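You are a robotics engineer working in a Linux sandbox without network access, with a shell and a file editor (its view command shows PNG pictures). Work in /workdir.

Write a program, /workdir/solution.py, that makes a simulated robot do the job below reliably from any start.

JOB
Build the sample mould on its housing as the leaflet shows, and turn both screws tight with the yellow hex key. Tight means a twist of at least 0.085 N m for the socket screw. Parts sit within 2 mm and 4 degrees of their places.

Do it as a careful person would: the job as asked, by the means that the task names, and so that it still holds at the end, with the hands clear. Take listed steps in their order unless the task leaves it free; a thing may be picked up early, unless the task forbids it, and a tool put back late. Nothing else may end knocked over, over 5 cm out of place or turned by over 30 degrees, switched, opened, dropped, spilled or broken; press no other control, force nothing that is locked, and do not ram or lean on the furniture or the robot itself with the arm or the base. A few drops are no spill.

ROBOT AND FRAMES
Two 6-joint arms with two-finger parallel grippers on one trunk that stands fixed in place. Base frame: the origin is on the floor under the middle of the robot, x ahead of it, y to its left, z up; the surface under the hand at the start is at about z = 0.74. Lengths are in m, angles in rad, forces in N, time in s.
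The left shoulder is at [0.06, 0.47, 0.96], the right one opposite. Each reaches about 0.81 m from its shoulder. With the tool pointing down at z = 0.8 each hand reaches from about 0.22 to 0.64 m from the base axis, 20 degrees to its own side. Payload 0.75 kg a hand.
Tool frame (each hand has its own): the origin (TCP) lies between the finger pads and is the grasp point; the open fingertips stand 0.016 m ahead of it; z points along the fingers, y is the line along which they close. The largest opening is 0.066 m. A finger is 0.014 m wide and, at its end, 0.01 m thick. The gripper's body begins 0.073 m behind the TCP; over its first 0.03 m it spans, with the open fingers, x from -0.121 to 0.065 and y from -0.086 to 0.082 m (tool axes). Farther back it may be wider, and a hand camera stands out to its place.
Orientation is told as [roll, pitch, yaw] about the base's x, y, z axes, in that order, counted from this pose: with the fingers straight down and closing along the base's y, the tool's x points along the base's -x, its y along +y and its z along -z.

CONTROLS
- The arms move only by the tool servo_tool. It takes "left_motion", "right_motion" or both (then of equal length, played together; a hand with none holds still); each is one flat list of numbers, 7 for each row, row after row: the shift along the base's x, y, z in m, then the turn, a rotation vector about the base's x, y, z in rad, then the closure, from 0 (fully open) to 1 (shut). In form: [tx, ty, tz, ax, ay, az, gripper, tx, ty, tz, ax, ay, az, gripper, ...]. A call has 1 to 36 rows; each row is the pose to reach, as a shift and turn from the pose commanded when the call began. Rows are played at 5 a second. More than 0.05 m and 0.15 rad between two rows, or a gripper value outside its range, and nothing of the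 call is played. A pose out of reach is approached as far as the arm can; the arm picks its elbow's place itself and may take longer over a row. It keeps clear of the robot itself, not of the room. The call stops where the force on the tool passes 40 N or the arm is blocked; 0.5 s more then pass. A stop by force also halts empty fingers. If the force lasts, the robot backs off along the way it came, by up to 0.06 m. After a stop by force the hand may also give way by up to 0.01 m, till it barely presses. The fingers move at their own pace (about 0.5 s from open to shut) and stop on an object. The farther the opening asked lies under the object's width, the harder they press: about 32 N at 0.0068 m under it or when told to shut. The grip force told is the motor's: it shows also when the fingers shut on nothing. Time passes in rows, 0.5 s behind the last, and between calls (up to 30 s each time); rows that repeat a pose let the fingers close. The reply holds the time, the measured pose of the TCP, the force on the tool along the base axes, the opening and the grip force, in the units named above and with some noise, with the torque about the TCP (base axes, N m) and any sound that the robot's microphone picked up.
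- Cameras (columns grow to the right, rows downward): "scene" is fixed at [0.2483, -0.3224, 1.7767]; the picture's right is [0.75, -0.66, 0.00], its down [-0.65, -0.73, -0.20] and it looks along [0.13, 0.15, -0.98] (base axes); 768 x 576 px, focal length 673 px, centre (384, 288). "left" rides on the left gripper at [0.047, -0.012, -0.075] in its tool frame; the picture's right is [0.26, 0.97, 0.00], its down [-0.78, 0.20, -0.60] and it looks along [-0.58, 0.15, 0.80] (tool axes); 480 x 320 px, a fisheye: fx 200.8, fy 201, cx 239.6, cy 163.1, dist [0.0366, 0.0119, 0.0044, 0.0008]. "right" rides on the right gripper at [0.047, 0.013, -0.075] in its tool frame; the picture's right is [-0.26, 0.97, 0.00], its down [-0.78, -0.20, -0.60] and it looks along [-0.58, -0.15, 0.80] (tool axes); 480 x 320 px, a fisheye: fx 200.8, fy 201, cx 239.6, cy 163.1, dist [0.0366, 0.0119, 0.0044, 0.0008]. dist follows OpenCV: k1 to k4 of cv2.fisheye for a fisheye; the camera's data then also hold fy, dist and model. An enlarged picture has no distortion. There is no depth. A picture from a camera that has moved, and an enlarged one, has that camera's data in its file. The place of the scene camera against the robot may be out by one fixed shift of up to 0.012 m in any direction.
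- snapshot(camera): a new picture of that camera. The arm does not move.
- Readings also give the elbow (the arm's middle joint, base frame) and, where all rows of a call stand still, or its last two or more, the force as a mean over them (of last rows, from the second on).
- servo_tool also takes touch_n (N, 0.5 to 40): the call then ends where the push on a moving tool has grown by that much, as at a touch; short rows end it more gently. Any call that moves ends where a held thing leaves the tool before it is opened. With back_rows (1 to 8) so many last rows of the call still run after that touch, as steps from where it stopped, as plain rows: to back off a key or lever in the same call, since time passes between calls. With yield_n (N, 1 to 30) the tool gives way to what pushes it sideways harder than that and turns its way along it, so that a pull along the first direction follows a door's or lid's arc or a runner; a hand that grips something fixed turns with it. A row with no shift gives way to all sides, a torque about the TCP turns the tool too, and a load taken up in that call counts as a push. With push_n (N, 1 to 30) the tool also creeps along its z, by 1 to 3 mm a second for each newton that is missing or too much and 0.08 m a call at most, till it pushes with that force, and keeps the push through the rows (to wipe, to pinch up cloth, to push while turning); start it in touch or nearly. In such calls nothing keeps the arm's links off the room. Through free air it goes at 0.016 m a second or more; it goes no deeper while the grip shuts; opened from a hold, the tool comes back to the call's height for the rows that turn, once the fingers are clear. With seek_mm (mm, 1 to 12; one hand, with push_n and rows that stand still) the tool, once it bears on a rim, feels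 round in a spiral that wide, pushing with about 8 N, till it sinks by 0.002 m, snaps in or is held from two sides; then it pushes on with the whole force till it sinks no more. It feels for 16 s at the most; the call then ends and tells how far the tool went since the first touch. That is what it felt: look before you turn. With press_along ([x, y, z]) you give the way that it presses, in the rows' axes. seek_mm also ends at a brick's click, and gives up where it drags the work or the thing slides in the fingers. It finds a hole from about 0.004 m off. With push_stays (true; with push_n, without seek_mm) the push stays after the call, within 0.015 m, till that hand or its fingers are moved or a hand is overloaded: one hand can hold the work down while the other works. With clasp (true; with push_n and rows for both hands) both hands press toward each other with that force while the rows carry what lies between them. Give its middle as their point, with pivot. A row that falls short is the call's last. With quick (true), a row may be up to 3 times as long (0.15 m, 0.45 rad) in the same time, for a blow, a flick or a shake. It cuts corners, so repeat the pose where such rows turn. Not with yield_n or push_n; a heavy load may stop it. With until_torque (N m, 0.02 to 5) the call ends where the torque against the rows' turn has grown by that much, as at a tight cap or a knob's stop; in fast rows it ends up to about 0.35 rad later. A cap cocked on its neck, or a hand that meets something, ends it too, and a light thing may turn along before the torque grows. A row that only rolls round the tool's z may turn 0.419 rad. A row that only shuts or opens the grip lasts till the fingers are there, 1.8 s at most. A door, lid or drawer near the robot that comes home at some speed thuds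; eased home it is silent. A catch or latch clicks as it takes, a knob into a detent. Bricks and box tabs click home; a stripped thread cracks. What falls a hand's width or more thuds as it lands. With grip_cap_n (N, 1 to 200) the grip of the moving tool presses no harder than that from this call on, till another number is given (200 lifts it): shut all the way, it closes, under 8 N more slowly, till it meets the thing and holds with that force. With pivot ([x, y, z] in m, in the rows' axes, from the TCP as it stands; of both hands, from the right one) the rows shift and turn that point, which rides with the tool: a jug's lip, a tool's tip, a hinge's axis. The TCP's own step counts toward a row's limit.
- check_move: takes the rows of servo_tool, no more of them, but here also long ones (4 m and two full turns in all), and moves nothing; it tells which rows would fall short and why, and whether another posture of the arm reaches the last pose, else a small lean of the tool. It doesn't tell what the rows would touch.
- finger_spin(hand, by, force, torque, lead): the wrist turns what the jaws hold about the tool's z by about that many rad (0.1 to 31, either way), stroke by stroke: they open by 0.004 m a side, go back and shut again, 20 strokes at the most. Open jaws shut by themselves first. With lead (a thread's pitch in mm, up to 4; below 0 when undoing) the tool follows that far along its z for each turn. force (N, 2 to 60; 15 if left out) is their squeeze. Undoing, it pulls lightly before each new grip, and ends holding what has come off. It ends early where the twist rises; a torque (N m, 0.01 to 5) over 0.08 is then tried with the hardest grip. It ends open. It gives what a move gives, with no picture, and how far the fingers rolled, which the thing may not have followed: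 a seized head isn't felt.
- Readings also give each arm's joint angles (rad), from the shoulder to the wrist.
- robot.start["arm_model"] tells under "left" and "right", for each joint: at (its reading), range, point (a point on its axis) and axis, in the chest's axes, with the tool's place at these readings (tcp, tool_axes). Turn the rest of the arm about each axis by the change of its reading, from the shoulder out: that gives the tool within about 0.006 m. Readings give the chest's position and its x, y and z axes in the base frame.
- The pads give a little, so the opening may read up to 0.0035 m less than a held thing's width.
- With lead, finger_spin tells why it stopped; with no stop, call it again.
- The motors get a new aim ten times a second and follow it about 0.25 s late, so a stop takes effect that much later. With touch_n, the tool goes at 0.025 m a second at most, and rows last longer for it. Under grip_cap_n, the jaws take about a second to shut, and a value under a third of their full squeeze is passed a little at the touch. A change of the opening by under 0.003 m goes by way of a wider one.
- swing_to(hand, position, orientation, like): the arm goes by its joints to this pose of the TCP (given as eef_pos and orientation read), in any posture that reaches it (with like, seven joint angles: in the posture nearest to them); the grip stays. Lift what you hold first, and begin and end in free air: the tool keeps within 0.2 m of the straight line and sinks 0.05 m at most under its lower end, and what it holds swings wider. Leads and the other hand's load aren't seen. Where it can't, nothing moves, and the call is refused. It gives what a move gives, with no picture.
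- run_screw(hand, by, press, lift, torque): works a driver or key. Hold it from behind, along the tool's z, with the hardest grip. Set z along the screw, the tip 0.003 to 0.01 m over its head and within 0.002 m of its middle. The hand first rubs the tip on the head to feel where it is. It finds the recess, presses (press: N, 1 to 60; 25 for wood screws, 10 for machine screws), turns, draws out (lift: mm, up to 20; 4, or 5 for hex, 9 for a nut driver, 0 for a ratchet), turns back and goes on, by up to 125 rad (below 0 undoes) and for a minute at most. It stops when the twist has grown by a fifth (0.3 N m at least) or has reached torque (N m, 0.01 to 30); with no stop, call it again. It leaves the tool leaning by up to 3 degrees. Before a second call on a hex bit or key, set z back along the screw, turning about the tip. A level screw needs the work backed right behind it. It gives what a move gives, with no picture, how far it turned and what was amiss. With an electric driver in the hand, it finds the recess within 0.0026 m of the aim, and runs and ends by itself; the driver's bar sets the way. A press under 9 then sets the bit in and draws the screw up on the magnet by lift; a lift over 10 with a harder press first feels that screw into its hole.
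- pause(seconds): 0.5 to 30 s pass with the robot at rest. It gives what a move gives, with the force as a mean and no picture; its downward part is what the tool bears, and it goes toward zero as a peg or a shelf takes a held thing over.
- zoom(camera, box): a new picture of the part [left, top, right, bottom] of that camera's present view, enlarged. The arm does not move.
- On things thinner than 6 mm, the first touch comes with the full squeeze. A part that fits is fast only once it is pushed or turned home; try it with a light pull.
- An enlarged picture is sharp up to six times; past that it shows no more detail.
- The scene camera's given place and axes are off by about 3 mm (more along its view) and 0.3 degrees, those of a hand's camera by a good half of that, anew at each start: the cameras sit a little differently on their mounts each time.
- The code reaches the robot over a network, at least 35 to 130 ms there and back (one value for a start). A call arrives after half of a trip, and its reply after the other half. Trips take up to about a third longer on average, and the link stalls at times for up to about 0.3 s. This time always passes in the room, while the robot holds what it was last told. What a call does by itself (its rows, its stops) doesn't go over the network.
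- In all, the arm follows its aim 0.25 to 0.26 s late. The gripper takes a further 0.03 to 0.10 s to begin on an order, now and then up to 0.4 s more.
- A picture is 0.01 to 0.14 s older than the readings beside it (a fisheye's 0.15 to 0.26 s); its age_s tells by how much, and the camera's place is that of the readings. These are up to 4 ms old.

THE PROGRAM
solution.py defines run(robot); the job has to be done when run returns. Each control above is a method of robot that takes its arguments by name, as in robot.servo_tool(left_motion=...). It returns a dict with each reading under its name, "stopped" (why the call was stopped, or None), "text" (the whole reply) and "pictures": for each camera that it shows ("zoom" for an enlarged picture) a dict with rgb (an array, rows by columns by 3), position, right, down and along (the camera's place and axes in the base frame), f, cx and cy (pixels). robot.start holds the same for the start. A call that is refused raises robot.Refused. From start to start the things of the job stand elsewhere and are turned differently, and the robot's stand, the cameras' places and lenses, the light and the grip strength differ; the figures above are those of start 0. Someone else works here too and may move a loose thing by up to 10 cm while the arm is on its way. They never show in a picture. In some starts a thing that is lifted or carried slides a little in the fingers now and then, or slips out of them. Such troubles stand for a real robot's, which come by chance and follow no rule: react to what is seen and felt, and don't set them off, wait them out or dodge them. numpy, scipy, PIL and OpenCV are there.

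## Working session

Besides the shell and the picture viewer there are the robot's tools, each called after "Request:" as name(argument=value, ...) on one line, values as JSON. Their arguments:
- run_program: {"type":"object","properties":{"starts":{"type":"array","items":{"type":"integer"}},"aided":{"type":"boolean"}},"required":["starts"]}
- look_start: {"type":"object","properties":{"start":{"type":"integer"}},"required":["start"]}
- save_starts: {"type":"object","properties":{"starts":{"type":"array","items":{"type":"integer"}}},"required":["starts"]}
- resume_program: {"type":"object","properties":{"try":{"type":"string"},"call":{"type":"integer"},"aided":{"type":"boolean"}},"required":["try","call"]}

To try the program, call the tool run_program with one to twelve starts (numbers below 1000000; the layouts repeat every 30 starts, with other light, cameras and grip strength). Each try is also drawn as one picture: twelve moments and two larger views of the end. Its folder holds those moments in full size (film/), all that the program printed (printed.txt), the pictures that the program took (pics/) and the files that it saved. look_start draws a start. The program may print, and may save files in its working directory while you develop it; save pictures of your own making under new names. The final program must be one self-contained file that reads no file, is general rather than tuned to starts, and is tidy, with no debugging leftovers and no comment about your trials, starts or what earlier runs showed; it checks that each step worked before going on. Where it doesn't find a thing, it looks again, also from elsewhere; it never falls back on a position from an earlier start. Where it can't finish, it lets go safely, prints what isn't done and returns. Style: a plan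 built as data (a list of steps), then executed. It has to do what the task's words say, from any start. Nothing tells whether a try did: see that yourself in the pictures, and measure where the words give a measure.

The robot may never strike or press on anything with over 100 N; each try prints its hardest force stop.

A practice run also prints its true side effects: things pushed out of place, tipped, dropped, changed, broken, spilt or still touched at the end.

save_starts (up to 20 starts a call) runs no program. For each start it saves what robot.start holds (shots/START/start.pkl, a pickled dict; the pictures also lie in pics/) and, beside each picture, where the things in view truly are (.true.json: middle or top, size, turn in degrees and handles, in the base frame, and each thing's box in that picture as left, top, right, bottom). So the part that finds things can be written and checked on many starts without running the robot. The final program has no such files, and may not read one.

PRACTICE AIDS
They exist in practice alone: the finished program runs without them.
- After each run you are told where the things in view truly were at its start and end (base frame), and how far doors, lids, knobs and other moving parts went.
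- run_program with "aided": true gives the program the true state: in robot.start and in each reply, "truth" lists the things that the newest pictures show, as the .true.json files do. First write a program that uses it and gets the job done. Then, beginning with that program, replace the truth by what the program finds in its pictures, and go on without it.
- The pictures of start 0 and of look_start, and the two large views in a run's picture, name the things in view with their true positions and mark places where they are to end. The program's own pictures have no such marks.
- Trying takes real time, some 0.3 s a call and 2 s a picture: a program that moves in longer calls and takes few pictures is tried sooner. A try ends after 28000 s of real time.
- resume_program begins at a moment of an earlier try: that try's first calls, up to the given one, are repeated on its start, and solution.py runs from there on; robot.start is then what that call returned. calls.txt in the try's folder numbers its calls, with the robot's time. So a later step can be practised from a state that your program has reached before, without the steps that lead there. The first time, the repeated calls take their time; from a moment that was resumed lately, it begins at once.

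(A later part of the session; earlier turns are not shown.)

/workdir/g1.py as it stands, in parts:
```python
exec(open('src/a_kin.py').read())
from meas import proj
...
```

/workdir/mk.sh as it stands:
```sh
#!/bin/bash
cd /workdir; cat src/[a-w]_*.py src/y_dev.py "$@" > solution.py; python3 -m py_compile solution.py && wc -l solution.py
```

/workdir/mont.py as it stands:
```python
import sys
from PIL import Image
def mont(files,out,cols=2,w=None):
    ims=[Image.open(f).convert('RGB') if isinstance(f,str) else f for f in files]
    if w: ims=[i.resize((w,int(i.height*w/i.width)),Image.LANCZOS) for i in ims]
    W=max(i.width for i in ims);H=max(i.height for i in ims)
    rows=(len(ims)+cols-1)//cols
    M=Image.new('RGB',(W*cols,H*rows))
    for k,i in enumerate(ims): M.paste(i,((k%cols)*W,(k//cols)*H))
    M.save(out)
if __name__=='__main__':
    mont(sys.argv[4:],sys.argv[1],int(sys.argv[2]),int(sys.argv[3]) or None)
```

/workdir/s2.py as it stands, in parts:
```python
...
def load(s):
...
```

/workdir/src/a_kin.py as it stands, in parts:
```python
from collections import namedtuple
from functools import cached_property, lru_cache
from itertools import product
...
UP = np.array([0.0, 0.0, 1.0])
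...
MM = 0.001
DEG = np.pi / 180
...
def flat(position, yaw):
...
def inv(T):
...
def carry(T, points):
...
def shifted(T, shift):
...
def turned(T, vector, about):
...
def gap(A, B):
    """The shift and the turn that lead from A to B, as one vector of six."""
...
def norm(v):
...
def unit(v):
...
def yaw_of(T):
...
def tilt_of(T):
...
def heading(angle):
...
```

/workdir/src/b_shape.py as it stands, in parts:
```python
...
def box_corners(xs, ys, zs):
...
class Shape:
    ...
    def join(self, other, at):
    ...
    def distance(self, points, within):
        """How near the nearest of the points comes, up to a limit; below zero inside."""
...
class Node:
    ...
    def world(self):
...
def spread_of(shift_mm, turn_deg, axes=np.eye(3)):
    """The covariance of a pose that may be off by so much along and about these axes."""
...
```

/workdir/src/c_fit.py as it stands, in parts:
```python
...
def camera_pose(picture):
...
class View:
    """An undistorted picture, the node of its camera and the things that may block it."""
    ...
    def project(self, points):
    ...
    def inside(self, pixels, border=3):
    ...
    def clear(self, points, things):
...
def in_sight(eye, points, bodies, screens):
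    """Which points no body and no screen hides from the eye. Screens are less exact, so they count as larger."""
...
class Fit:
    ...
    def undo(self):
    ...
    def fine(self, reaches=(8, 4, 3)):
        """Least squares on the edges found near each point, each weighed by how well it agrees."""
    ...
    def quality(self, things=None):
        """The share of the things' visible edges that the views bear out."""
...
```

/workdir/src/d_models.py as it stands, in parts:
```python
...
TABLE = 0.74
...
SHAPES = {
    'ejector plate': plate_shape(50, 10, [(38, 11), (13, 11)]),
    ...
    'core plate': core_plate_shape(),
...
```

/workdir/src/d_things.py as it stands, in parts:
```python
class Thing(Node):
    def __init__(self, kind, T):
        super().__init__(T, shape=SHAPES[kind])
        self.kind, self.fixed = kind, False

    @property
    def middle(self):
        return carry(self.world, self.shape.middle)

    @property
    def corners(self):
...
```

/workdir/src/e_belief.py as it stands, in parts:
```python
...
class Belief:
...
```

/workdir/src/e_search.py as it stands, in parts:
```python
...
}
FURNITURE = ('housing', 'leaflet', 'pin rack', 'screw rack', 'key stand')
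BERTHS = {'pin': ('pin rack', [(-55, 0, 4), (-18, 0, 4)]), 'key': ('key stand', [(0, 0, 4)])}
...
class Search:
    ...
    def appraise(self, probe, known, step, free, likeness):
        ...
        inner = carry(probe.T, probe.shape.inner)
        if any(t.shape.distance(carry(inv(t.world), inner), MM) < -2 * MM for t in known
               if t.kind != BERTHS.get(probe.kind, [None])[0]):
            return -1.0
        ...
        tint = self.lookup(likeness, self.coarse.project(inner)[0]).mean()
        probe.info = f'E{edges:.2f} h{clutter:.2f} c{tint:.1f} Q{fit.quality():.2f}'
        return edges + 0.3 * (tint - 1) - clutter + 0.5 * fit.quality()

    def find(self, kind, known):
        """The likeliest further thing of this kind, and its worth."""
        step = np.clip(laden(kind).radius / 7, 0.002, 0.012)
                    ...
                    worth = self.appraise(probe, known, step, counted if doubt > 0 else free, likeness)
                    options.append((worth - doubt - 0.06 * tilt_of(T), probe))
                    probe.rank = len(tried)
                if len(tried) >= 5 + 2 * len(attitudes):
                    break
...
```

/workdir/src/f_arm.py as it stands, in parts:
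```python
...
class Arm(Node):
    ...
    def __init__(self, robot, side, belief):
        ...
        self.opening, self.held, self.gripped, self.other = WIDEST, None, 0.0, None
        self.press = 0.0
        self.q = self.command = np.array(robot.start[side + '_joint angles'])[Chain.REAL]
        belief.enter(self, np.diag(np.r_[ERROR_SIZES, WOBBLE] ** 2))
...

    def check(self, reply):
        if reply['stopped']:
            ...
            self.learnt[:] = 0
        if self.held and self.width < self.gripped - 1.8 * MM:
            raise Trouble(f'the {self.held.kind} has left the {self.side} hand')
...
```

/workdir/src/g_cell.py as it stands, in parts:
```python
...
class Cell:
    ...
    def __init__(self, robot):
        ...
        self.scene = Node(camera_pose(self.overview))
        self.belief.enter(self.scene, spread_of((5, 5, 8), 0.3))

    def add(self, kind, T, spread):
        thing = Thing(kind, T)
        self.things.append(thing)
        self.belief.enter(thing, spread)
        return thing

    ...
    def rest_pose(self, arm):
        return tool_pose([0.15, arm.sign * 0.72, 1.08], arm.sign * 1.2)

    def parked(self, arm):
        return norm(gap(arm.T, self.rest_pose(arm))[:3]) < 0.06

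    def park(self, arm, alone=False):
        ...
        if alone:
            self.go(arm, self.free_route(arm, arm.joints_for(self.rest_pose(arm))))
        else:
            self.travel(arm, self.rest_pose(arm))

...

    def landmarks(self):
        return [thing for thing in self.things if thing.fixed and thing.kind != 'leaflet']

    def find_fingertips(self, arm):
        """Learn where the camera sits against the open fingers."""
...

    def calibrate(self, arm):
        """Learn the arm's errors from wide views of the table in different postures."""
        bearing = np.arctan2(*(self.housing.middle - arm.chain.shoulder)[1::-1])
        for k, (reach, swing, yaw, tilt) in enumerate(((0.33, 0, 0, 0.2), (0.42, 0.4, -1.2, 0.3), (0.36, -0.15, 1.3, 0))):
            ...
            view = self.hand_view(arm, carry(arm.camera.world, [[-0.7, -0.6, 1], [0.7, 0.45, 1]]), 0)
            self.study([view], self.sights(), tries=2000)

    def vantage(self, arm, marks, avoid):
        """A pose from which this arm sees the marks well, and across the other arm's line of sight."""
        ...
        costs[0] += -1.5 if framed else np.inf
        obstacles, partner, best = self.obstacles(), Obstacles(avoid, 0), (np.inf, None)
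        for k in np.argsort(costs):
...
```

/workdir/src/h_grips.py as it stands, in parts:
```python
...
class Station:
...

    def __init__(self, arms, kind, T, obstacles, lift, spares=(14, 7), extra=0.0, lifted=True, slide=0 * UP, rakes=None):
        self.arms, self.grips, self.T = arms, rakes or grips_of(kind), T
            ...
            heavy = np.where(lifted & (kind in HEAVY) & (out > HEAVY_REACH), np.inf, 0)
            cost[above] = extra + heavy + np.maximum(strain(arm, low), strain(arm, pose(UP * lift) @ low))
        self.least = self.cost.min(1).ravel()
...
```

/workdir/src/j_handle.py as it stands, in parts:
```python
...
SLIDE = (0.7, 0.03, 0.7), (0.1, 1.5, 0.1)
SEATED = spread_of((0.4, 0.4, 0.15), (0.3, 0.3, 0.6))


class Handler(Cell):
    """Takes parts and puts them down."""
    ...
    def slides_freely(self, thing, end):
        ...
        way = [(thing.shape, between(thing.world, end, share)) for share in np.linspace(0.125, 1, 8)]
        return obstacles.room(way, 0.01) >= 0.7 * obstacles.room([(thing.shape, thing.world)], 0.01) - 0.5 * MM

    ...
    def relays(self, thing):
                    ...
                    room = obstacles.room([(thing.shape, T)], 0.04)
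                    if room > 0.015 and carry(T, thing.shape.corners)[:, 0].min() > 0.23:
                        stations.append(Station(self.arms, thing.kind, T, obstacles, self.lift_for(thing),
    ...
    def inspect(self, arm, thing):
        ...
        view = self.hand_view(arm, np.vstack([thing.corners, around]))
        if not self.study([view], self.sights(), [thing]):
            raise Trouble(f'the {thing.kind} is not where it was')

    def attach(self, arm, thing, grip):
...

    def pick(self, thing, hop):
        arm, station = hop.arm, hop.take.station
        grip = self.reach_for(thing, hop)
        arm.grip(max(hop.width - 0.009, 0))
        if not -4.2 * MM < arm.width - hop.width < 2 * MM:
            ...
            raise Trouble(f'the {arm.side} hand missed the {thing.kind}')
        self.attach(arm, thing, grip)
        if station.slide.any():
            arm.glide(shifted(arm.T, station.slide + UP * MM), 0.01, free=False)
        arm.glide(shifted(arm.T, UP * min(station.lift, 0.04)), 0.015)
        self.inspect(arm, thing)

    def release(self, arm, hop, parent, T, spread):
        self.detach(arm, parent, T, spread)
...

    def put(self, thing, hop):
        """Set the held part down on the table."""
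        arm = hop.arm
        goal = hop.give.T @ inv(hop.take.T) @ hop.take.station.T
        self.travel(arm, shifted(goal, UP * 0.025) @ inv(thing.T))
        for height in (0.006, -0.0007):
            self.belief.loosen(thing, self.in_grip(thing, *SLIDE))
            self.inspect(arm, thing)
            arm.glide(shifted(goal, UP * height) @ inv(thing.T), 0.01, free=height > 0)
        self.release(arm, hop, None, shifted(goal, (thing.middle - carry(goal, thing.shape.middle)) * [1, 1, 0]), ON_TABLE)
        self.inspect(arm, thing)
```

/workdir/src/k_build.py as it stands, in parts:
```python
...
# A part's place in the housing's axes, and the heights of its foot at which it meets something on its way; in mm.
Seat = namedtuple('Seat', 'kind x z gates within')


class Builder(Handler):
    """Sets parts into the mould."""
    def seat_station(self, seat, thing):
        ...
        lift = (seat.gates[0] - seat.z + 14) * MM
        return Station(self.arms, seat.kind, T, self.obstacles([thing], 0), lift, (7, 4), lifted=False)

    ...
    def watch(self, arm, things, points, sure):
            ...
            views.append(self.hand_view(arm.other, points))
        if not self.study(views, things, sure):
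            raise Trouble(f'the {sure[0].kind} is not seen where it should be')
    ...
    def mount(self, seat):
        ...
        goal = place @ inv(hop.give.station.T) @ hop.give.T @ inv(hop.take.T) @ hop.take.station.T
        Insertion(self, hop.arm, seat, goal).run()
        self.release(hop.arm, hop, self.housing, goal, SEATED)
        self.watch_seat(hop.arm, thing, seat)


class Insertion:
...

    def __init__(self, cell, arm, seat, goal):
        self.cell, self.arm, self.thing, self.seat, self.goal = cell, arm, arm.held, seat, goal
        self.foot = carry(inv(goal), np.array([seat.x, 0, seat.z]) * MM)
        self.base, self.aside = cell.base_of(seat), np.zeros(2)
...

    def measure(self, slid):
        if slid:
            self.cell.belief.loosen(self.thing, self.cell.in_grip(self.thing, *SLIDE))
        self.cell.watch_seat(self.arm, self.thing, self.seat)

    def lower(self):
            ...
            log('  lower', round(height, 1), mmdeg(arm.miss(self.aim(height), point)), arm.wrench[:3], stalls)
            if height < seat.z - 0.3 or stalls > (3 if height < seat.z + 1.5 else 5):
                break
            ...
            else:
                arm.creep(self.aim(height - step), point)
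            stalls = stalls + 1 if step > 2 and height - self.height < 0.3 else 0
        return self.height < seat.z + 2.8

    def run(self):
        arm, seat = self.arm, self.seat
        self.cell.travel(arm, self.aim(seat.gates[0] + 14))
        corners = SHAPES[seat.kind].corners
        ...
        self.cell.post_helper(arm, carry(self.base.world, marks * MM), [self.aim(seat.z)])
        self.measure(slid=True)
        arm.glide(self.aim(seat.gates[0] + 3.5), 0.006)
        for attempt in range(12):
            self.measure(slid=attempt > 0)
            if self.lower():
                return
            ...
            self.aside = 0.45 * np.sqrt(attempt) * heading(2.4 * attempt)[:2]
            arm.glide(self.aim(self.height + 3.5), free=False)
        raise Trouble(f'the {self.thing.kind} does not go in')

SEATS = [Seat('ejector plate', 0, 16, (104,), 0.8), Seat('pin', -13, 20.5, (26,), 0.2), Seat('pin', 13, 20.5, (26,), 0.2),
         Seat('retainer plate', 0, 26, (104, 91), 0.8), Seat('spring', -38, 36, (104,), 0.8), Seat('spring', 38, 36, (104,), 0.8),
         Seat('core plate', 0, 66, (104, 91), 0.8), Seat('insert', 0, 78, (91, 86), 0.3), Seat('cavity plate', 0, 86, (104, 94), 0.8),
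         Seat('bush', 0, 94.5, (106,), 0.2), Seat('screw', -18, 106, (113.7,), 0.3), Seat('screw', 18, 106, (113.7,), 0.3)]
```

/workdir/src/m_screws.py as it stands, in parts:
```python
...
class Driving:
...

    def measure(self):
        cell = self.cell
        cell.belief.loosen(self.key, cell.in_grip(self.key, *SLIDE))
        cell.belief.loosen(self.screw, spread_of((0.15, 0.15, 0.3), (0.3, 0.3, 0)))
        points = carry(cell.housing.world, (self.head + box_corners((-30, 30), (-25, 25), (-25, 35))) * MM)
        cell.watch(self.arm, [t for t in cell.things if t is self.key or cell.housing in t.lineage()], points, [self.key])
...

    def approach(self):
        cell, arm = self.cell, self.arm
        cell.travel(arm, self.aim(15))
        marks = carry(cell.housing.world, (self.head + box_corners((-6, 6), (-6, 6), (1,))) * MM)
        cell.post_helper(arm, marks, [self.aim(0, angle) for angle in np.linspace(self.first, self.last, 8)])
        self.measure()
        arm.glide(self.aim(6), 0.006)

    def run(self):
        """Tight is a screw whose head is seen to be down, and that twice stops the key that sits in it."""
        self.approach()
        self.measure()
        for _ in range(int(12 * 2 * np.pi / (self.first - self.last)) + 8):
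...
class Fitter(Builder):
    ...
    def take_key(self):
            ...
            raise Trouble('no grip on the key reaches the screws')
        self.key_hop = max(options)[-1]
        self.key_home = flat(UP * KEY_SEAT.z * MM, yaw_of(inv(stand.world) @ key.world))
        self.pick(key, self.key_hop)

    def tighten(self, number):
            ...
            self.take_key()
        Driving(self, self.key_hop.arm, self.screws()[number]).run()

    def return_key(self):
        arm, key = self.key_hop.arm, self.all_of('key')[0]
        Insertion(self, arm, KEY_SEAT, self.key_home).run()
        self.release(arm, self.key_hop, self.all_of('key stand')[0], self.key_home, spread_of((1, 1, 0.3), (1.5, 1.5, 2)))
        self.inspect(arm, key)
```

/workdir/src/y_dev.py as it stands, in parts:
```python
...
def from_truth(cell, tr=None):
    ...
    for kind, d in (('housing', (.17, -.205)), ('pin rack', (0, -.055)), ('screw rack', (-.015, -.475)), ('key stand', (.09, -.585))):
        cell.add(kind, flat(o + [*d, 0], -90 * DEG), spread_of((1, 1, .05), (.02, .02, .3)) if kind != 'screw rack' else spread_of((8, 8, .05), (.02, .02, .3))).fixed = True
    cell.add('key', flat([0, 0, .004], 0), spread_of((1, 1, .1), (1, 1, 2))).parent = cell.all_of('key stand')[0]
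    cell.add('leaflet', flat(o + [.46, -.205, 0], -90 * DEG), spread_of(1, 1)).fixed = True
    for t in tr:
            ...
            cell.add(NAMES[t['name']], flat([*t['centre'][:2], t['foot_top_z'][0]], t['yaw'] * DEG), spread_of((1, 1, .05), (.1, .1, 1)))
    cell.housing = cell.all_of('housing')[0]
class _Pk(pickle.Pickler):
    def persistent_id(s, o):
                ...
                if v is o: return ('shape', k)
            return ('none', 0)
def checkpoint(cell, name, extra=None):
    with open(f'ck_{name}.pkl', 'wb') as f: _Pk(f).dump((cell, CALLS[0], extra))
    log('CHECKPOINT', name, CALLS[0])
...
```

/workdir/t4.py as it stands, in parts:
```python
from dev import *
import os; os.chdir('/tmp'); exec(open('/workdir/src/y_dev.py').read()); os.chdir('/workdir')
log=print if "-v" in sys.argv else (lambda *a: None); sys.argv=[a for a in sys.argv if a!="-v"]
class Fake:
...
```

```bash
cd /workdir && python3 - <<'E'
def sub(p,*pairs):
    s=open(p).read()
    for a,b in pairs:
        assert a in s,(p,a)
        s=s.replace(a,b)
    open(p,'w').write(s)
sub('src/e_search.py',
("        if any(t.shape.distance(carry(inv(t.world), inner), MM) < -2 * MM for t in known\n",
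 "        if any(t.shape.distance(carry(inv(t.world), np.vstack([inner, probe.middle])), MM) < -2 * MM for t in known\n"),
('''        """The likeliest further thing of this kind, and its worth."""''','''        """Guesses at one more thing of this kind, each with its worth."""'''),
("                    probe.rank = len(tried)\n",""),
("        probe.info = f'E{edges:.2f} h{clutter:.2f} c{tint:.1f} Q{fit.quality():.2f}'\n",""),
("options.append((worth - doubt - 0.06 * tilt_of(T), probe))","options.append((worth - doubt - 0.06 * tilt_of(T), probe.T))"),
("FURNITURE = ('housing', 'leaflet', 'pin rack', 'screw rack', 'key stand')","FURNITURE = ('leaflet', 'housing', 'pin rack', 'screw rack', 'key stand')"),
)
sub('src/d_things.py',("self.kind, self.fixed = kind, False","self.kind, self.fixed = kind, kind in FURNITURE"))
sub('src/g_cell.py',
('''        self.belief.enter(self.scene, spread_of((5, 5, 8), 0.3))
''','''        self.belief.enter(self.scene, spread_of((5, 5, 8), 0.3))
        self.rest_poses = {arm: self.rest_pose(arm) for arm in self.arms}

    @property
    def housing(self):
        return self.all_of('housing')[0]
'''),
('''        return tool_pose([0.15, arm.sign * 0.72, 1.08], arm.sign * 1.2)
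''','''        """A pose beside the robot in which this arm hides little of the table from the scene camera."""
        spots = box_corners(np.arange(0.22, 0.8, 0.04), np.arange(-0.7, 0.6, 0.04), (TABLE,))
        options = []
        for swing in arm.sign * np.array([1.2, 1.7, 2.2, 2.6]):
            T = tool_pose(arm.chain.shoulder + 0.265 * heading(swing) + UP * 0.12, swing)
            seen = in_sight(self.scene.world[:3, 3], spots, [], arm.bodies(arm.joints_for(T)))
            options.append((0.01 * abs(swing) - seen.mean(), T))
        return min(options, key=lambda option: option[0])[1]
'''),
("norm(gap(arm.T, self.rest_pose(arm))[:3])","norm(gap(arm.T, self.rest_poses[arm])[:3])"),
("arm.joints_for(self.rest_pose(arm))","arm.joints_for(self.rest_poses[arm])"),
("self.travel(arm, self.rest_pose(arm))","self.travel(arm, self.rest_poses[arm])"),
('''    def vantage(self, arm, marks, avoid):''','''    def vantage(self, arm, marks, avoid, floor=TABLE):'''),
("obstacles, partner, best = self.obstacles(), Obstacles(avoid, 0), (np.inf, None)","obstacles, partner, best = self.obstacles(table=floor), Obstacles(avoid, 0), (np.inf, None)"),
('''    def calibrate(self, arm):
        """Learn the arm's errors from wide views of the table in different postures."""
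''','''    def calibrate(self, side):
        """Learn an arm's errors from wide views of the table in different postures."""
        arm, learnt = self.arms[side == 'right'], []
        self.park(arm.other)
'''),
('''            self.study([view], self.sights(), tries=2000)
''','''            learnt.append(self.study([view], self.sights(), tries=2000))
        if not any(learnt):
            raise Trouble(f'the {side} hand does not recognise the table')
'''),
('''    def landmarks(self):
        return [thing for thing in self.things if thing.fixed and thing.kind != 'leaflet']

''',''),
)
open('src/g_survey.py','w').write('''

# ---------------------------------------------------------------- keeping track of the things

FOUND = 0.68


class Surveyor(Cell):
    """Finds the things, at first and whenever one has gone astray."""

    def __init__(self, robot):
        super().__init__(robot)
        self.ground, self.letdowns = [], []

    @property
    def area(self):
        if not self.all_of('housing'):
            return (0.3, 1.0), (-0.5, 0.45)
        return self.housing.middle[:2, None] + np.array([[-0.29, 0.25], [-0.52, 0.52]])

    def on_table(self, point):
        """Is this place among those where things have been seen to stand?"""
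        edges = ConvexHull(np.vstack(self.ground)[:, :2]).equations
        return (edges[:, :2] @ point[:2] + edges[:, 2]).max() < -0.015

    def missing(self):
        return [kind for kind, sort in SORTS.items() for _ in range(sort.count - len(self.all_of(kind)))]

    def forget(self, thing):
        self.things.remove(thing)
        self.letdowns.append((thing.kind, thing.middle))

    def scan(self):
        """The scene camera's whole view, pieced together from enlarged pictures."""
        whole = self.robot.snapshot(camera='scene')['pictures']['scene']
        rgb = cv2.resize(np.asarray(whole['rgb'])[..., :3], None, fx=4, fy=4, interpolation=cv2.INTER_CUBIC)
        height, width = np.array(rgb.shape[:2]) // 4
        for row, column in product(range(4), repeat=2):
            box = [int(v) // 4 for v in (column * width, row * height, (column + 1) * width, (row + 1) * height)]
            tile = np.asarray(self.robot.zoom(camera='scene', box=box)['pictures']['zoom']['rgb'])[..., :3]
            tile = cv2.resize(tile, (int(width), int(height)))
            part = rgb[row * height:(row + 1) * height, column * width:(column + 1) * width]
            part[:] = np.clip(tile * np.median((part[::8, ::8] + 1.0) / (tile[::8, ::8] + 1.0)), 0, 255)
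        picture = dict(rgb=rgb, f=4 * whole['f'], cx=4 * whole['cx'], cy=4 * whole['cy'])
        return View(picture, self.scene, self.screens() + [(PLATFORM, np.eye(4))])

    def enrol(self, kind, T):
        tipped = tilt_of(T) > 0.1 or kind in ('pin', 'key')
        spread = spread_of((20, 20, 0.05 + 0.5 * tipped), (0.05 + 2 * tipped, 0.05 + 2 * tipped, 4), T[:3, :3].T)
        thing = self.add(kind, T, spread)
        if kind == 'key' and tilt_of(T) < 0.2 and self.all_of('key stand'):
            thing.parent = self.all_of('key stand')[0]
            thing.T = flat(UP * 4 * MM, yaw_of(inv(thing.parent.world) @ T))
            self.belief.enter(thing, IN_STAND)
        return thing

    def seek(self, view, area=None):
        """Search a view for the things that are missing. Places that have let a close look down count less."""
        search, found = Search(view, self.area if area is None else area), []
        for kind in self.missing():
            search.area = self.area if area is None else area
            options = [(worth - sum(0.25 for other, at in self.letdowns if other == kind and area is None
                                    and norm(at - carry(T, SHAPES[kind].middle)) < 0.006), T)
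                       for worth, T in search.find(kind, self.things)]
            worth, T = max(options + [(0, None)], key=lambda option: option[0])
            log('seek', kind, np.round(sorted([o[0] for o in options])[::-1][:3], 2), None if T is None else (np.round(T[:3, 3], 3), round(yaw_of(T) / DEG), round(tilt_of(T) / DEG)))
            if worth > FOUND:
                found.append(self.enrol(kind, T))
        if found:
            self.belief.absorb(self.belief.fit([search.coarse], self.sights(), self.things).fine((4, 3)))
        return found

    def check_loose(self, view):
        """Forget the things that this view should show and doesn't."""
        for thing in [t for t in self.things if t.kind == 'leaflet' or t.parent is None and not t.fixed]:
            fit = self.belief.fit([view.around(thing.corners, 30)], [thing], self.things).run()
            fit.undo()
            if fit.seen.get(thing, 0) > 60 and fit.quality() < 0.4:
                self.things.remove(thing)

    def survey(self):
        for arm in self.arms:
            self.park(arm)
        view = self.scan()
        self.check_loose(view)
        self.seek(view)
        self.unseen = lambda points: ~(view.inside(view.project(points)[0], 40) & view.clear(points, self.things))
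        if not self.all_of('housing'):
            self.look_round()

    def look_at(self, point):
        """Search the table round a point with a hand's camera, from high enough to miss unknown things."""
        marks = point + box_corners((-0.08, 0, 0.08), (-0.08, 0, 0.08), (0,))
        arm = min(self.arms, key=lambda arm: norm(arm.chain.shoulder - point))
        self.park(arm.other)
        T = self.vantage(arm, marks, [], TABLE + 0.1)
        if T is not None:
            self.travel(arm, T)
            view = self.hand_view(arm, np.vstack([marks, marks + UP * 0.05]), 15)
            self.study([view], self.sights())
            self.seek(view, point[:2, None] + np.array([-0.11, 0.11]))

    def look_round(self):
        """Look for what is still missing: where it was last thought to be, then where the scene camera can't see."""
        (x0, x1), (y0, y1) = self.area
        points = box_corners(np.linspace(x0 + 0.07, x1 - 0.13, 3), np.linspace(y0 + 0.08, y1 - 0.08, 7), (TABLE,))
        around = box_corners(np.linspace(-0.07, 0.07, 5), np.linspace(-0.07, 0.07, 5), (0.01,))
        lost = [at * [1, 1, 0] + UP * TABLE for kind, at in self.letdowns[::-1] if kind in self.missing()]
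        for point in lost[:2] + sorted(points, key=lambda point: -self.unseen(point + around).mean()):
            if self.missing():
                self.look_at(point)

    def take_stock(self):
        """Make sure that every thing is known, and note where the table is seen to bear things."""
        self.look_round()
        if self.missing():
            raise Trouble('not to be seen: ' + ', '.join(self.missing()))
        for thing in self.things if not self.ground else ():
            self.ground.append(thing.corners)
            if 'rack' in thing.kind:
                self.ground += [thing.corners + 0.04 * heading(angle) for angle in np.arange(4) * np.pi / 2]
''')
sub('src/j_handle.py',
("class Handler(Cell):","class Handler(Surveyor):"),
("SEATED = spread_of((0.4, 0.4, 0.15), (0.3, 0.3, 0.6))\n","SLIP = (5, 0.1, 5), (0.3, 10, 0.3)\n"),
("if room > 0.015 and carry(T, thing.shape.corners)[:, 0].min() > 0.23:","if room > 0.015 and self.on_table(T[:3, 3]) and carry(T, thing.shape.corners)[:, 0].min() > 0.23:"),
("        return obstacles.room(way, 0.01) >= 0.7 * obstacles.room([(thing.shape, thing.world)], 0.01) - 0.5 * MM",
 "        return self.on_table(end[:3, 3]) and (\n            obstacles.room(way, 0.01) >= 0.7 * obstacles.room([(thing.shape, thing.world)], 0.01) - 0.5 * MM)"),
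('''        if not self.study([view], self.sights(), [thing]):
            raise Trouble(f'the {thing.kind} is not where it was')
''','''        if thing is arm.held:
            self.check_hold(thing, [view])
        if not self.study([view], self.sights(), [thing]):
            if thing is not arm.held:
                self.forget(thing)
            raise Trouble(f'the {thing.kind} is not where it was')

    def check_hold(self, thing, views):
        """A held thing may have slid in the fingers: search widely, and go by that if the views agree better."""
        self.belief.loosen(thing, self.in_grip(thing, *SLIDE))
        near = self.belief.fit(views, [thing], self.things).run()
        near.undo()
        wide = self.belief.fit(views, [thing], self.things)
        wide.prior[:6, :6] += self.in_grip(thing, *SLIP)
        slid = wide.run(1500).things[0].T
        wide.undo()
        if wide.quality() > near.quality() + 0.05:
            log('SLID', thing.kind, mmdeg(gap(thing.T, slid)), near.quality(), wide.quality())
            thing.T = slid
            self.belief.enter(thing, self.in_grip(thing, *IN_HAND))

    def has_slid(self, arm, hop, shift, turn):
        """Has the held thing moved in the fingers by more than this, against the grip as it was planned?"""
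        step = gap(np.eye(4), arm.held.T @ inv(hop.take.station.T) @ hop.take.tool)
        return norm(step[:3]) > shift or norm(step[3:]) > turn
'''),
('''    def pick(self, thing, hop):
        arm, station = hop.arm, hop.take.station
        grip = self.reach_for(thing, hop)
''','''    def take_hold(self, thing, hop):
        arm, station = hop.arm, hop.take.station
        grip = self.reach_for(thing, hop)
'''),
('''        self.attach(arm, thing, grip)
        if station''','''        self.attach(arm, thing, grip)

    def pick(self, thing, hop):
        arm, station = hop.arm, hop.take.station
        self.take_hold(thing, hop)
        arm.hop = hop
        if station'''),
('''    def put(self, thing, hop):
        """Set the held part down on the table."""
        arm = hop.arm
        goal = hop.give.T @ inv(hop.take.T) @ hop.take.station.T
        self.travel(arm, shifted(goal, UP * 0.025) @ inv(thing.T))
        for height in (0.006, -0.0007):
            self.belief.loosen(thing, self.in_grip(thing, *SLIDE))
            self.inspect(arm, thing)
            arm.glide(shifted(goal, UP * height) @ inv(thing.T), 0.01, free=height > 0)
''','''    def put(self, thing, hop, look=True):
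        """Set the held part down. If it has turned far in the fingers, it is left to right itself."""
        arm = hop.arm
        goal = hop.give.T @ inv(hop.take.T) @ hop.take.station.T

        def aim(height):
            turn = gap(goal @ inv(thing.T), hop.give.tool)[3:]
            T = turned(goal, unit(turn) * max(norm(turn) - 6 * DEG, 0), carry(goal, thing.shape.middle))
            lowest = [carry(place, thing.shape.corners)[:, 2].min() for place in (goal, T)]
            return shifted(T, UP * (height + lowest[0] - lowest[1])) @ inv(thing.T)

        self.travel(arm, aim(0.025))
        for height in (0.006, -0.0007):
            if look:
                self.inspect(arm, thing)
            arm.glide(aim(height), 0.01, free=height > 0)
'''),
('''        self.release(arm, hop, None, shifted(goal, (thing.middle - carry(goal, thing.shape.middle)) * [1, 1, 0]), ON_TABLE)
        self.inspect(arm, thing)
''','''        self.release(arm, hop, None, shifted(goal, (thing.middle - carry(goal, thing.shape.middle)) * [1, 1, 0]), ON_TABLE)
        self.inspect(arm, thing)

    def withdraw(self, arm):
        """Go straight up till the hand and its load are clear of everything."""
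        obstacles = self.obstacles()
        for _ in range(12):
            if obstacles.room(arm.bodies(), 0.008) >= 0.008:
                return
            arm.step_to(self.raised(arm, arm.q, 0.011), free=False)

    def put_back(self, arm, look):
        take = arm.hop.take
        give = take._replace(T=shifted(take.T, take.station.slide), tool=shifted(take.tool, take.station.slide))
        self.withdraw(arm)
        self.put(arm.held, arm.hop._replace(give=give), look)

    def let_go(self, arm):
        thing = arm.held
        self.detach(arm, None, thing.world, ON_TABLE)
        self.forget(thing)
        arm.grip(min(arm.width + 0.007, WIDEST), 0.004)

    def free_hand(self, arm):
        """Set down what the hand holds, as gently as may be, and take the hand out of the way."""
        for look in (True, False):
            if arm.held and not arm.emptied:
                with suppress(Trouble):
                    self.put_back(arm, look)
        if arm.held:
            self.let_go(arm)
        self.withdraw(arm)
        self.park(arm)
'''),
)
sub('src/a_kin.py',("from functools","from contextlib import suppress\nfrom functools"))
sub('src/f_arm.py',
("        self.press = 0.0\n        self.q =","        self.press, self.hop = 0.0, None\n        self.q ="),
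('''    def check(self, reply):''','''    @property
    def emptied(self):
        return self.held is not None and self.width < self.gripped - 1.8 * MM

    def check(self, reply):'''),
("        if self.held and self.width < self.gripped - 1.8 * MM:","        if self.emptied:"))
sub('src/g_survey.py',("FOUND = 0.68\n","FOUND = 0.68\nIN_STAND = spread_of((1, 1, 0.3), (1.5, 1.5, 2))\n"),
("self.ground, self.letdowns = [], []","self.ground, self.letdowns, self.scanned = [], [], None"),
("        view = self.scan()\n        self.check_loose(view)\n        self.seek(view)\n        self.unseen = lambda points: ~(view.inside(view.project(points)[0], 40) & view.clear(points, self.things))\n",
 "        self.scanned = self.scan()\n        self.check_loose(self.scanned)\n        self.seek(self.scanned)\n"),
("    def look_at(self, point):",'''    def unseen(self, points):
        view = self.scanned
        return ~(view.inside(view.project(points)[0], 40) & view.clear(points, self.things))

    def look_at(self, point):'''))
sub('src/k_build.py',
("Seat = namedtuple('Seat', 'kind x z gates within')\n","Seat = namedtuple('Seat', 'kind x z gates within')\nSEATED = spread_of((0.4, 0.4, 0.15), (0.3, 0.3, 0.6))\nDROPPED_IN = spread_of((0.6, 0.6, 1.2), (1.2, 1.2, 0.8))\n"),
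("return Station(self.arms, seat.kind, T, self.obstacles([thing], 0), lift, (7, 4), lifted=False)","return Station(self.arms, seat.kind, T, self.obstacles([thing], 0), lift, (7, 4), lifted=False, weight=2)"),
("        if not self.study(views, things, sure):","        if arm.held:\n            self.check_hold(arm.held, views)\n        if not self.study(views, things, sure):"),
('''        Insertion(self, hop.arm, seat, goal).run()
        self.release(hop.arm, hop, self.housing, goal, SEATED)
        self.watch_seat(hop.arm, thing, seat)
''','''        insertion = Insertion(self, hop, seat, goal)
        insertion.approach()
        for _ in range(3):
            insertion.run()
            self.release(hop.arm, hop, self.housing, place, DROPPED_IN)
            if self.seated(hop.arm, thing, seat, place):
                return
            hop = hop._replace(take=hop.give)
            self.take_hold(thing, hop)
            insertion = Insertion(self, hop, seat, place)
            hop.arm.glide(insertion.aim(insertion.height + 2), free=False)
        raise Trouble(f'the {seat.kind} does not come to rest in its place')

    def seated(self, arm, thing, seat, place):
        """Look whether a part that was let go lies in its place."""
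        try:
            self.watch_seat(arm, thing, seat)
        except Trouble:
            self.forget(thing)
            raise
        step = gap(place, thing.T)
        log('seated', seat.kind, mmdeg(step))
        if step[2] > 1.6 * MM or norm(step[3:5]) > (8 if seat.kind == 'screw' else 3) * DEG:
            return False
        thing.T = shifted(place, step[:3] * [1, 1, 0])
        self.belief.enter(thing, SEATED)
        return True
'''),
('''    def __init__(self, cell, arm, seat, goal):
        self.cell, self.arm, self.thing, self.seat, self.goal = cell, arm, arm.held, seat, goal
''','''    def __init__(self, cell, hop, seat, goal):
        self.cell, self.hop, self.arm, self.thing, self.seat, self.goal = cell, hop, hop.arm, hop.arm.held, seat, goal
'''),
('''    def measure(self, slid):
        if slid:
            self.cell.belief.loosen(self.thing, self.cell.in_grip(self.thing, *SLIDE))
        self.cell.watch_seat(self.arm, self.thing, self.seat)
''','''    def measure(self):
        self.cell.watch_seat(self.arm, self.thing, self.seat)
        if self.seat.kind != 'key' and self.cell.has_slid(self.arm, self.hop, 0.007, 15 * DEG):
            raise Trouble(f'the {self.thing.kind} has slid in the fingers')
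'''),
('''            if height < seat.z - 0.3 or stalls > (3 if height < seat.z + 1.5 else 5):''','''            if height < seat.z - 0.3 or stalls > (3 if height < seat.z + 1.5 else 4):'''),
('''                arm.creep(self.aim(height - step), point)
            stalls = stalls + 1 if step > 2 and height - self.height < 0.3 else 0
''','''                dither = 0.8 * MM * heading(2.4 * count) * (stalls > 0 and height > seat.z + 2)
                arm.creep(shifted(self.aim(height - step), dither), point)
            stalls = stalls + 1 if step > (2 if ahead > 1 else 1) and height - self.height < 0.3 else 0
'''),
("    def run(self):\n        arm, seat = self.arm, self.seat\n","    def approach(self):\n        arm, seat = self.arm, self.seat\n"),
('''        self.measure(slid=True)
        arm.glide(self.aim(seat.gates[0] + 3.5), 0.006)
        for attempt in range(12):
            self.measure(slid=attempt > 0)
''','''        self.measure()
        arm.glide(self.aim(seat.gates[0] + 3.5), 0.006)

    def run(self):
        for attempt in range(12):
            self.measure()
'''),
("            arm.glide(self.aim(self.height + 3.5), free=False)","            self.arm.glide(self.aim(self.height + 3.5), free=False)"),
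)
sub('src/h_grips.py',
("extra=0.0, lifted=True, slide=0 * UP, rakes=None):","extra=0.0, weight=1, lifted=True,\n                 slide=0 * UP, rakes=None):"),
("extra + heavy + np.maximum(","extra + heavy + weight * np.maximum("))
sub('src/m_screws.py',
("        cell.belief.loosen(self.key, cell.in_grip(self.key, *SLIDE))\n",""),
('''        arm, key = self.key_hop.arm, self.all_of('key')[0]
        Insertion(self, arm, KEY_SEAT, self.key_home).run()
        self.release(arm, self.key_hop, self.all_of('key stand')[0], self.key_home, spread_of((1, 1, 0.3), (1.5, 1.5, 2)))
        self.inspect(arm, key)
''','''        key = self.all_of('key')[0]
        if key.parent in self.arms:
            hop = key.parent.hop
            insertion = Insertion(self, hop, KEY_SEAT, self.key_home)
            insertion.approach()
            insertion.run()
            self.release(hop.arm, hop, self.all_of('key stand')[0], self.key_home, IN_STAND)
            self.inspect(hop.arm, key)

    def put_back(self, arm, look):
        if arm.held.kind != 'key':
            return super().put_back(arm, look)
        self.withdraw(arm)
        self.return_key()

    def clear_hands(self):
        for arm in sorted(self.arms, key=lambda arm: arm.held is None):
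            self.free_hand(arm)
'''),
("        self.key_hop = max(options)[-1]\n",""),
("        self.pick(key, self.key_hop)","        self.pick(key, max(options)[-1])"),
("        Driving(self, self.key_hop.arm, self.screws()[number]).run()","        Driving(self, self.all_of('key')[0].parent, self.screws()[number]).run()"),
)
s=open('src/k_build.py').read(); s=s[:s.index('\n\nSEATS = [')]; open('src/k_build.py','w').write(s)
open('src/w_plan.py','w').write('''

# ---------------------------------------------------------------- the plan

Step = namedtuple('Step', 'title action arguments')
GOES = 5

PLAN = [
    Step('survey the table', Fitter.survey, ()),
    Step('get to know the left arm', Fitter.calibrate, ('left',)),
    Step('get to know the right arm', Fitter.calibrate, ('right',)),
    Step('find every part', Fitter.take_stock, ()),
    Step('mount the ejector plate', Fitter.mount, (Seat('ejector plate', 0, 16, (104,), 0.8),)),
    Step('stand the first ejector pin', Fitter.mount, (Seat('pin', -13, 20.5, (26,), 0.2),)),
    Step('stand the second ejector pin', Fitter.mount, (Seat('pin', 13, 20.5, (26,), 0.2),)),
    Step('mount the retainer plate', Fitter.mount, (Seat('retainer plate', 0, 26, (104, 91), 0.8),)),
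    Step('mount the first return spring', Fitter.mount, (Seat('spring', -38, 36, (104,), 0.8),)),
    Step('mount the second return spring', Fitter.mount, (Seat('spring', 38, 36, (104,), 0.8),)),
    Step('mount the core plate', Fitter.mount, (Seat('core plate', 0, 66, (104, 91), 0.8),)),
    Step('set the core insert in', Fitter.mount, (Seat('insert', 0, 78, (91, 86), 0.3),)),
    Step('mount the cavity plate', Fitter.mount, (Seat('cavity plate', 0, 86, (104, 94), 0.8),)),
    Step('set the sprue bush in', Fitter.mount, (Seat('bush', 0, 94.5, (106,), 0.2),)),
    Step('set the first screw in', Fitter.mount, (Seat('screw', -18, 106, (113.7,), 0.3),)),
    Step('set the second screw in', Fitter.mount, (Seat('screw', 18, 106, (113.7,), 0.3),)),
    Step('tighten the first screw', Fitter.tighten, (0,)),
    Step('tighten the second screw', Fitter.tighten, (1,)),
    Step('put the key back', Fitter.return_key, ()),
    Step('take the hands away', Fitter.clear_hands, ()),
]


def carry_out(fitter, step):
    """Try a step; after trouble, free the hands, find the things anew and try again. Did it work?"""
    for go in range(GOES):
        try:
            if go:
                fitter.clear_hands()
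                fitter.survey()
                if fitter.ground:
                    fitter.take_stock()
            step.action(fitter, *step.arguments)
            return True
        except (Trouble, fitter.robot.Refused) as trouble:
            print(f'Trouble at "{step.title}": {trouble}')
    return False


def run(robot):
    fitter = Fitter(robot)
    for number, step in enumerate(PLAN):
        if not carry_out(fitter, step):
            with suppress(Trouble, robot.Refused):
                fitter.clear_hands()
            print('Not done:', '; '.join(left.title for left in PLAN[number:]))
            return
    print('The mould is built and both screws are tight.')
''')
sub('src/y_dev.py',(".fixed = True\n    cell.add('key'","\n    cell.add('key'"),("    cell.housing = cell.all_of('housing')[0]\n","    cell.take_stock() if not cell.missing() else cell.ground.extend(t.corners for t in cell.things)\n"),
("            return ('none', 0)\n","            return ('none', 0)\n        if isinstance(o, View): return ('none', 0)\n"))
E
cat >> src/y_dev.py <<'E'

_carry_out, _main, _print = carry_out, run, print
def print(*a, **k):
    if not k: log('PRINT', *a)
    _print(*a, **k)
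def carry_out(fitter, step):
    log('#####', step.title, f'cpu={time.process_time():.0f}')
    ok = _carry_out(fitter, step); checkpoint(fitter, str([s.title for s in PLAN].index(step.title))); dump(); return ok
def run(robot):
    _main(Spy(robot)); log('END', f'cpu={time.process_time():.0f}'); _print(f'calls {CALLS[0]} time {NOW[0]:.0f} cpu {time.process_time():.0f}')
_scan = Surveyor.scan
def scan(s):
    v = _scan(s); cv2.imwrite(f'ov/{CALLS[0]:04d}_scan.jpg', v.rgb[..., ::-1], [1, 90]); return v
Surveyor.scan = scan
E
rm -f src/x_exp.py; echo "PLAN=PLAN[:5]" > e19.py; ./mk.sh e19.py; cat > s5.py <<'E'
from t4 import *
from s2 import load
class R: Refused=Exception
for s in (98,163,258,34):
    d=load(s); r=R(); r.start=d['start']; c=Fitter(r); print(s,[np.round(T[:3,3],2) for T in c.rest_poses.values()])
log=print
for arm,q in zip(c.arms,d['q']): arm.q=q; arm.T=arm.true_pose(q)
v=View(d['big'],c.scene,c.screens()+[(PLATFORM,np.eye(4))]); c.seek(v); print(c.missing(),c.scene.T[:3,3]-camera_pose(d['whole'])[:3,3]); c.check_loose(v); print(c.missing())
E
OMP_NUM_THREADS=1 python3 s5.py
```

```text
2590 solution.py
98 [array([0.16, 0.72, 1.08]), array([-0.1 , -0.68,  1.08])]
163 [array([0.16, 0.72, 1.08]), array([ 0.16, -0.72,  1.08])]
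258 [array([0.16, 0.72, 1.08]), array([ 0.03, -0.73,  1.08])]
34 [array([0.16, 0.72, 1.08]), array([ 0.16, -0.72,  1.08])]Traceback (most recent call last):
  File "/workdir/s5.py", line 8, in <module>
    v=View(d['big'],c.scene,c.screens()+[(PLATFORM,np.eye(4))]); c.seek(v); print(c.missing(),c.scene.T[:3,3]-camera_pose(d['whole'])[:3,3]); c.check_loose(v); print(c.missing())
                                                                 ~~~~~~^^^
  File "/workdir/src/g_survey.py", line 67, in seek
    log('seek', kind, np.round(sorted([o[0] for o in options])[::-1][:3], 2), None if T is None else (np.round(T[:3, 3], 3), round(yaw_of(T) / DEG), round(tilt_of(T) / DEG)))
    ^^^
NameError: name 'log' is not defined
```

```bash
cd /workdir && echo "def log(*a):
    if '-v' in ARGV: print(*a)" >> dev.py && sed -i '1a ARGV=list(sys.argv)' dev.py && OMP_NUM_THREADS=1 python3 s5.py -v | tail -22
```

```text
Traceback (most recent call last):
  File "/workdir/s5.py", line 5, in <module>
    d=load(s); r=R(); r.start=d['start']; c=Fitter(r); print(s,[np.round(T[:3,3],2) for T in c.rest_poses.values()])
                                                       ~~~~~^^^^^^^^^^^^^^^^^^^^^^^^^^^^^^^^^^^^^^^^^^^^^^^^^^^^^^^^
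  File "<string>", line 125, in print
  File "<string>", line 125, in print
  File "<string>", line 125, in print
  [Previous line repeated 996 more times]
RecursionError: maximum recursion depth exceeded
```

```bash
cd /workdir && sed -i 's/^log=print if "-v" in sys.argv/print=_print; log=print if "-v" in sys.argv/' t4.py && OMP_NUM_THREADS=1 python3 s5.py -v | tail -22
```

```text
258 [array([0.16, 0.72, 1.08]), array([ 0.03, -0.73,  1.08])]
34 [array([0.16, 0.72, 1.08]), array([ 0.16, -0.72,  1.08])]
seek leaflet [1.09 1.09 1.09] (array([0.797, 0.004, 0.74 ]), -86, 0)
seek housing [0.93 0.93 0.89] (array([ 0.497, -0.048,  0.74 ]), 90, 0)
seek pin rack [0.96 0.96 0.54] (array([0.329, 0.102, 0.74 ]), -90, 0)
seek screw rack [0.82 0.82 0.61] (array([ 0.312, -0.314,  0.74 ]), -90, 0)
seek key stand [0.76 0.51 0.5 ] (array([ 0.416, -0.425,  0.74 ]), 90, 0)
seek cavity plate [0.98 0.97 0.97] (array([ 0.505, -0.3  ,  0.74 ]), 116, 0)
seek retainer plate [1.05 1.05 1.05] (array([0.518, 0.285, 0.74 ]), 33, 0)
seek ejector plate [1.01 1.01 1.01] (array([0.367, 0.298, 0.74 ]), 60, 0)
seek core plate [1.08 1.08 1.08] (array([0.433, 0.154, 0.74 ]), -9, 0)
seek key [0.92 0.72 0.64] (array([ 0.415, -0.423,  0.744]), 90, 0)
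seek insert [1.08 1.08 1.08] (array([ 0.396, -0.047,  0.74 ]), 119, 0)
seek bush [0.95 0.68 0.67] (array([ 0.327, -0.219,  0.743]), -168, 55)
seek spring [1.16 1.16 1.15] (array([ 0.344, -0.13 ,  0.74 ]), 0, 0)
seek spring [1.15 1.15 1.14] (array([ 0.27 , -0.139,  0.74 ]), 0, 0)
seek pin [1.16 1.04 0.91] (array([0.33 , 0.156, 0.744]), 0, 0)
seek pin [1.04 0.91 0.65] (array([0.329, 0.119, 0.744]), 0, 0)
seek screw [1.07 1.04 0.95] (array([ 0.364, -0.173,  0.74 ]), 0, 0)
seek screw [1.04 0.91 0.65] (array([ 0.409, -0.316,  0.74 ]), 0, 0)
[] [-0.0025 -0.0004  0.0118]
[]
```

```bash
cd /workdir && ./mk.sh
```

```text
2589 solution.py
```

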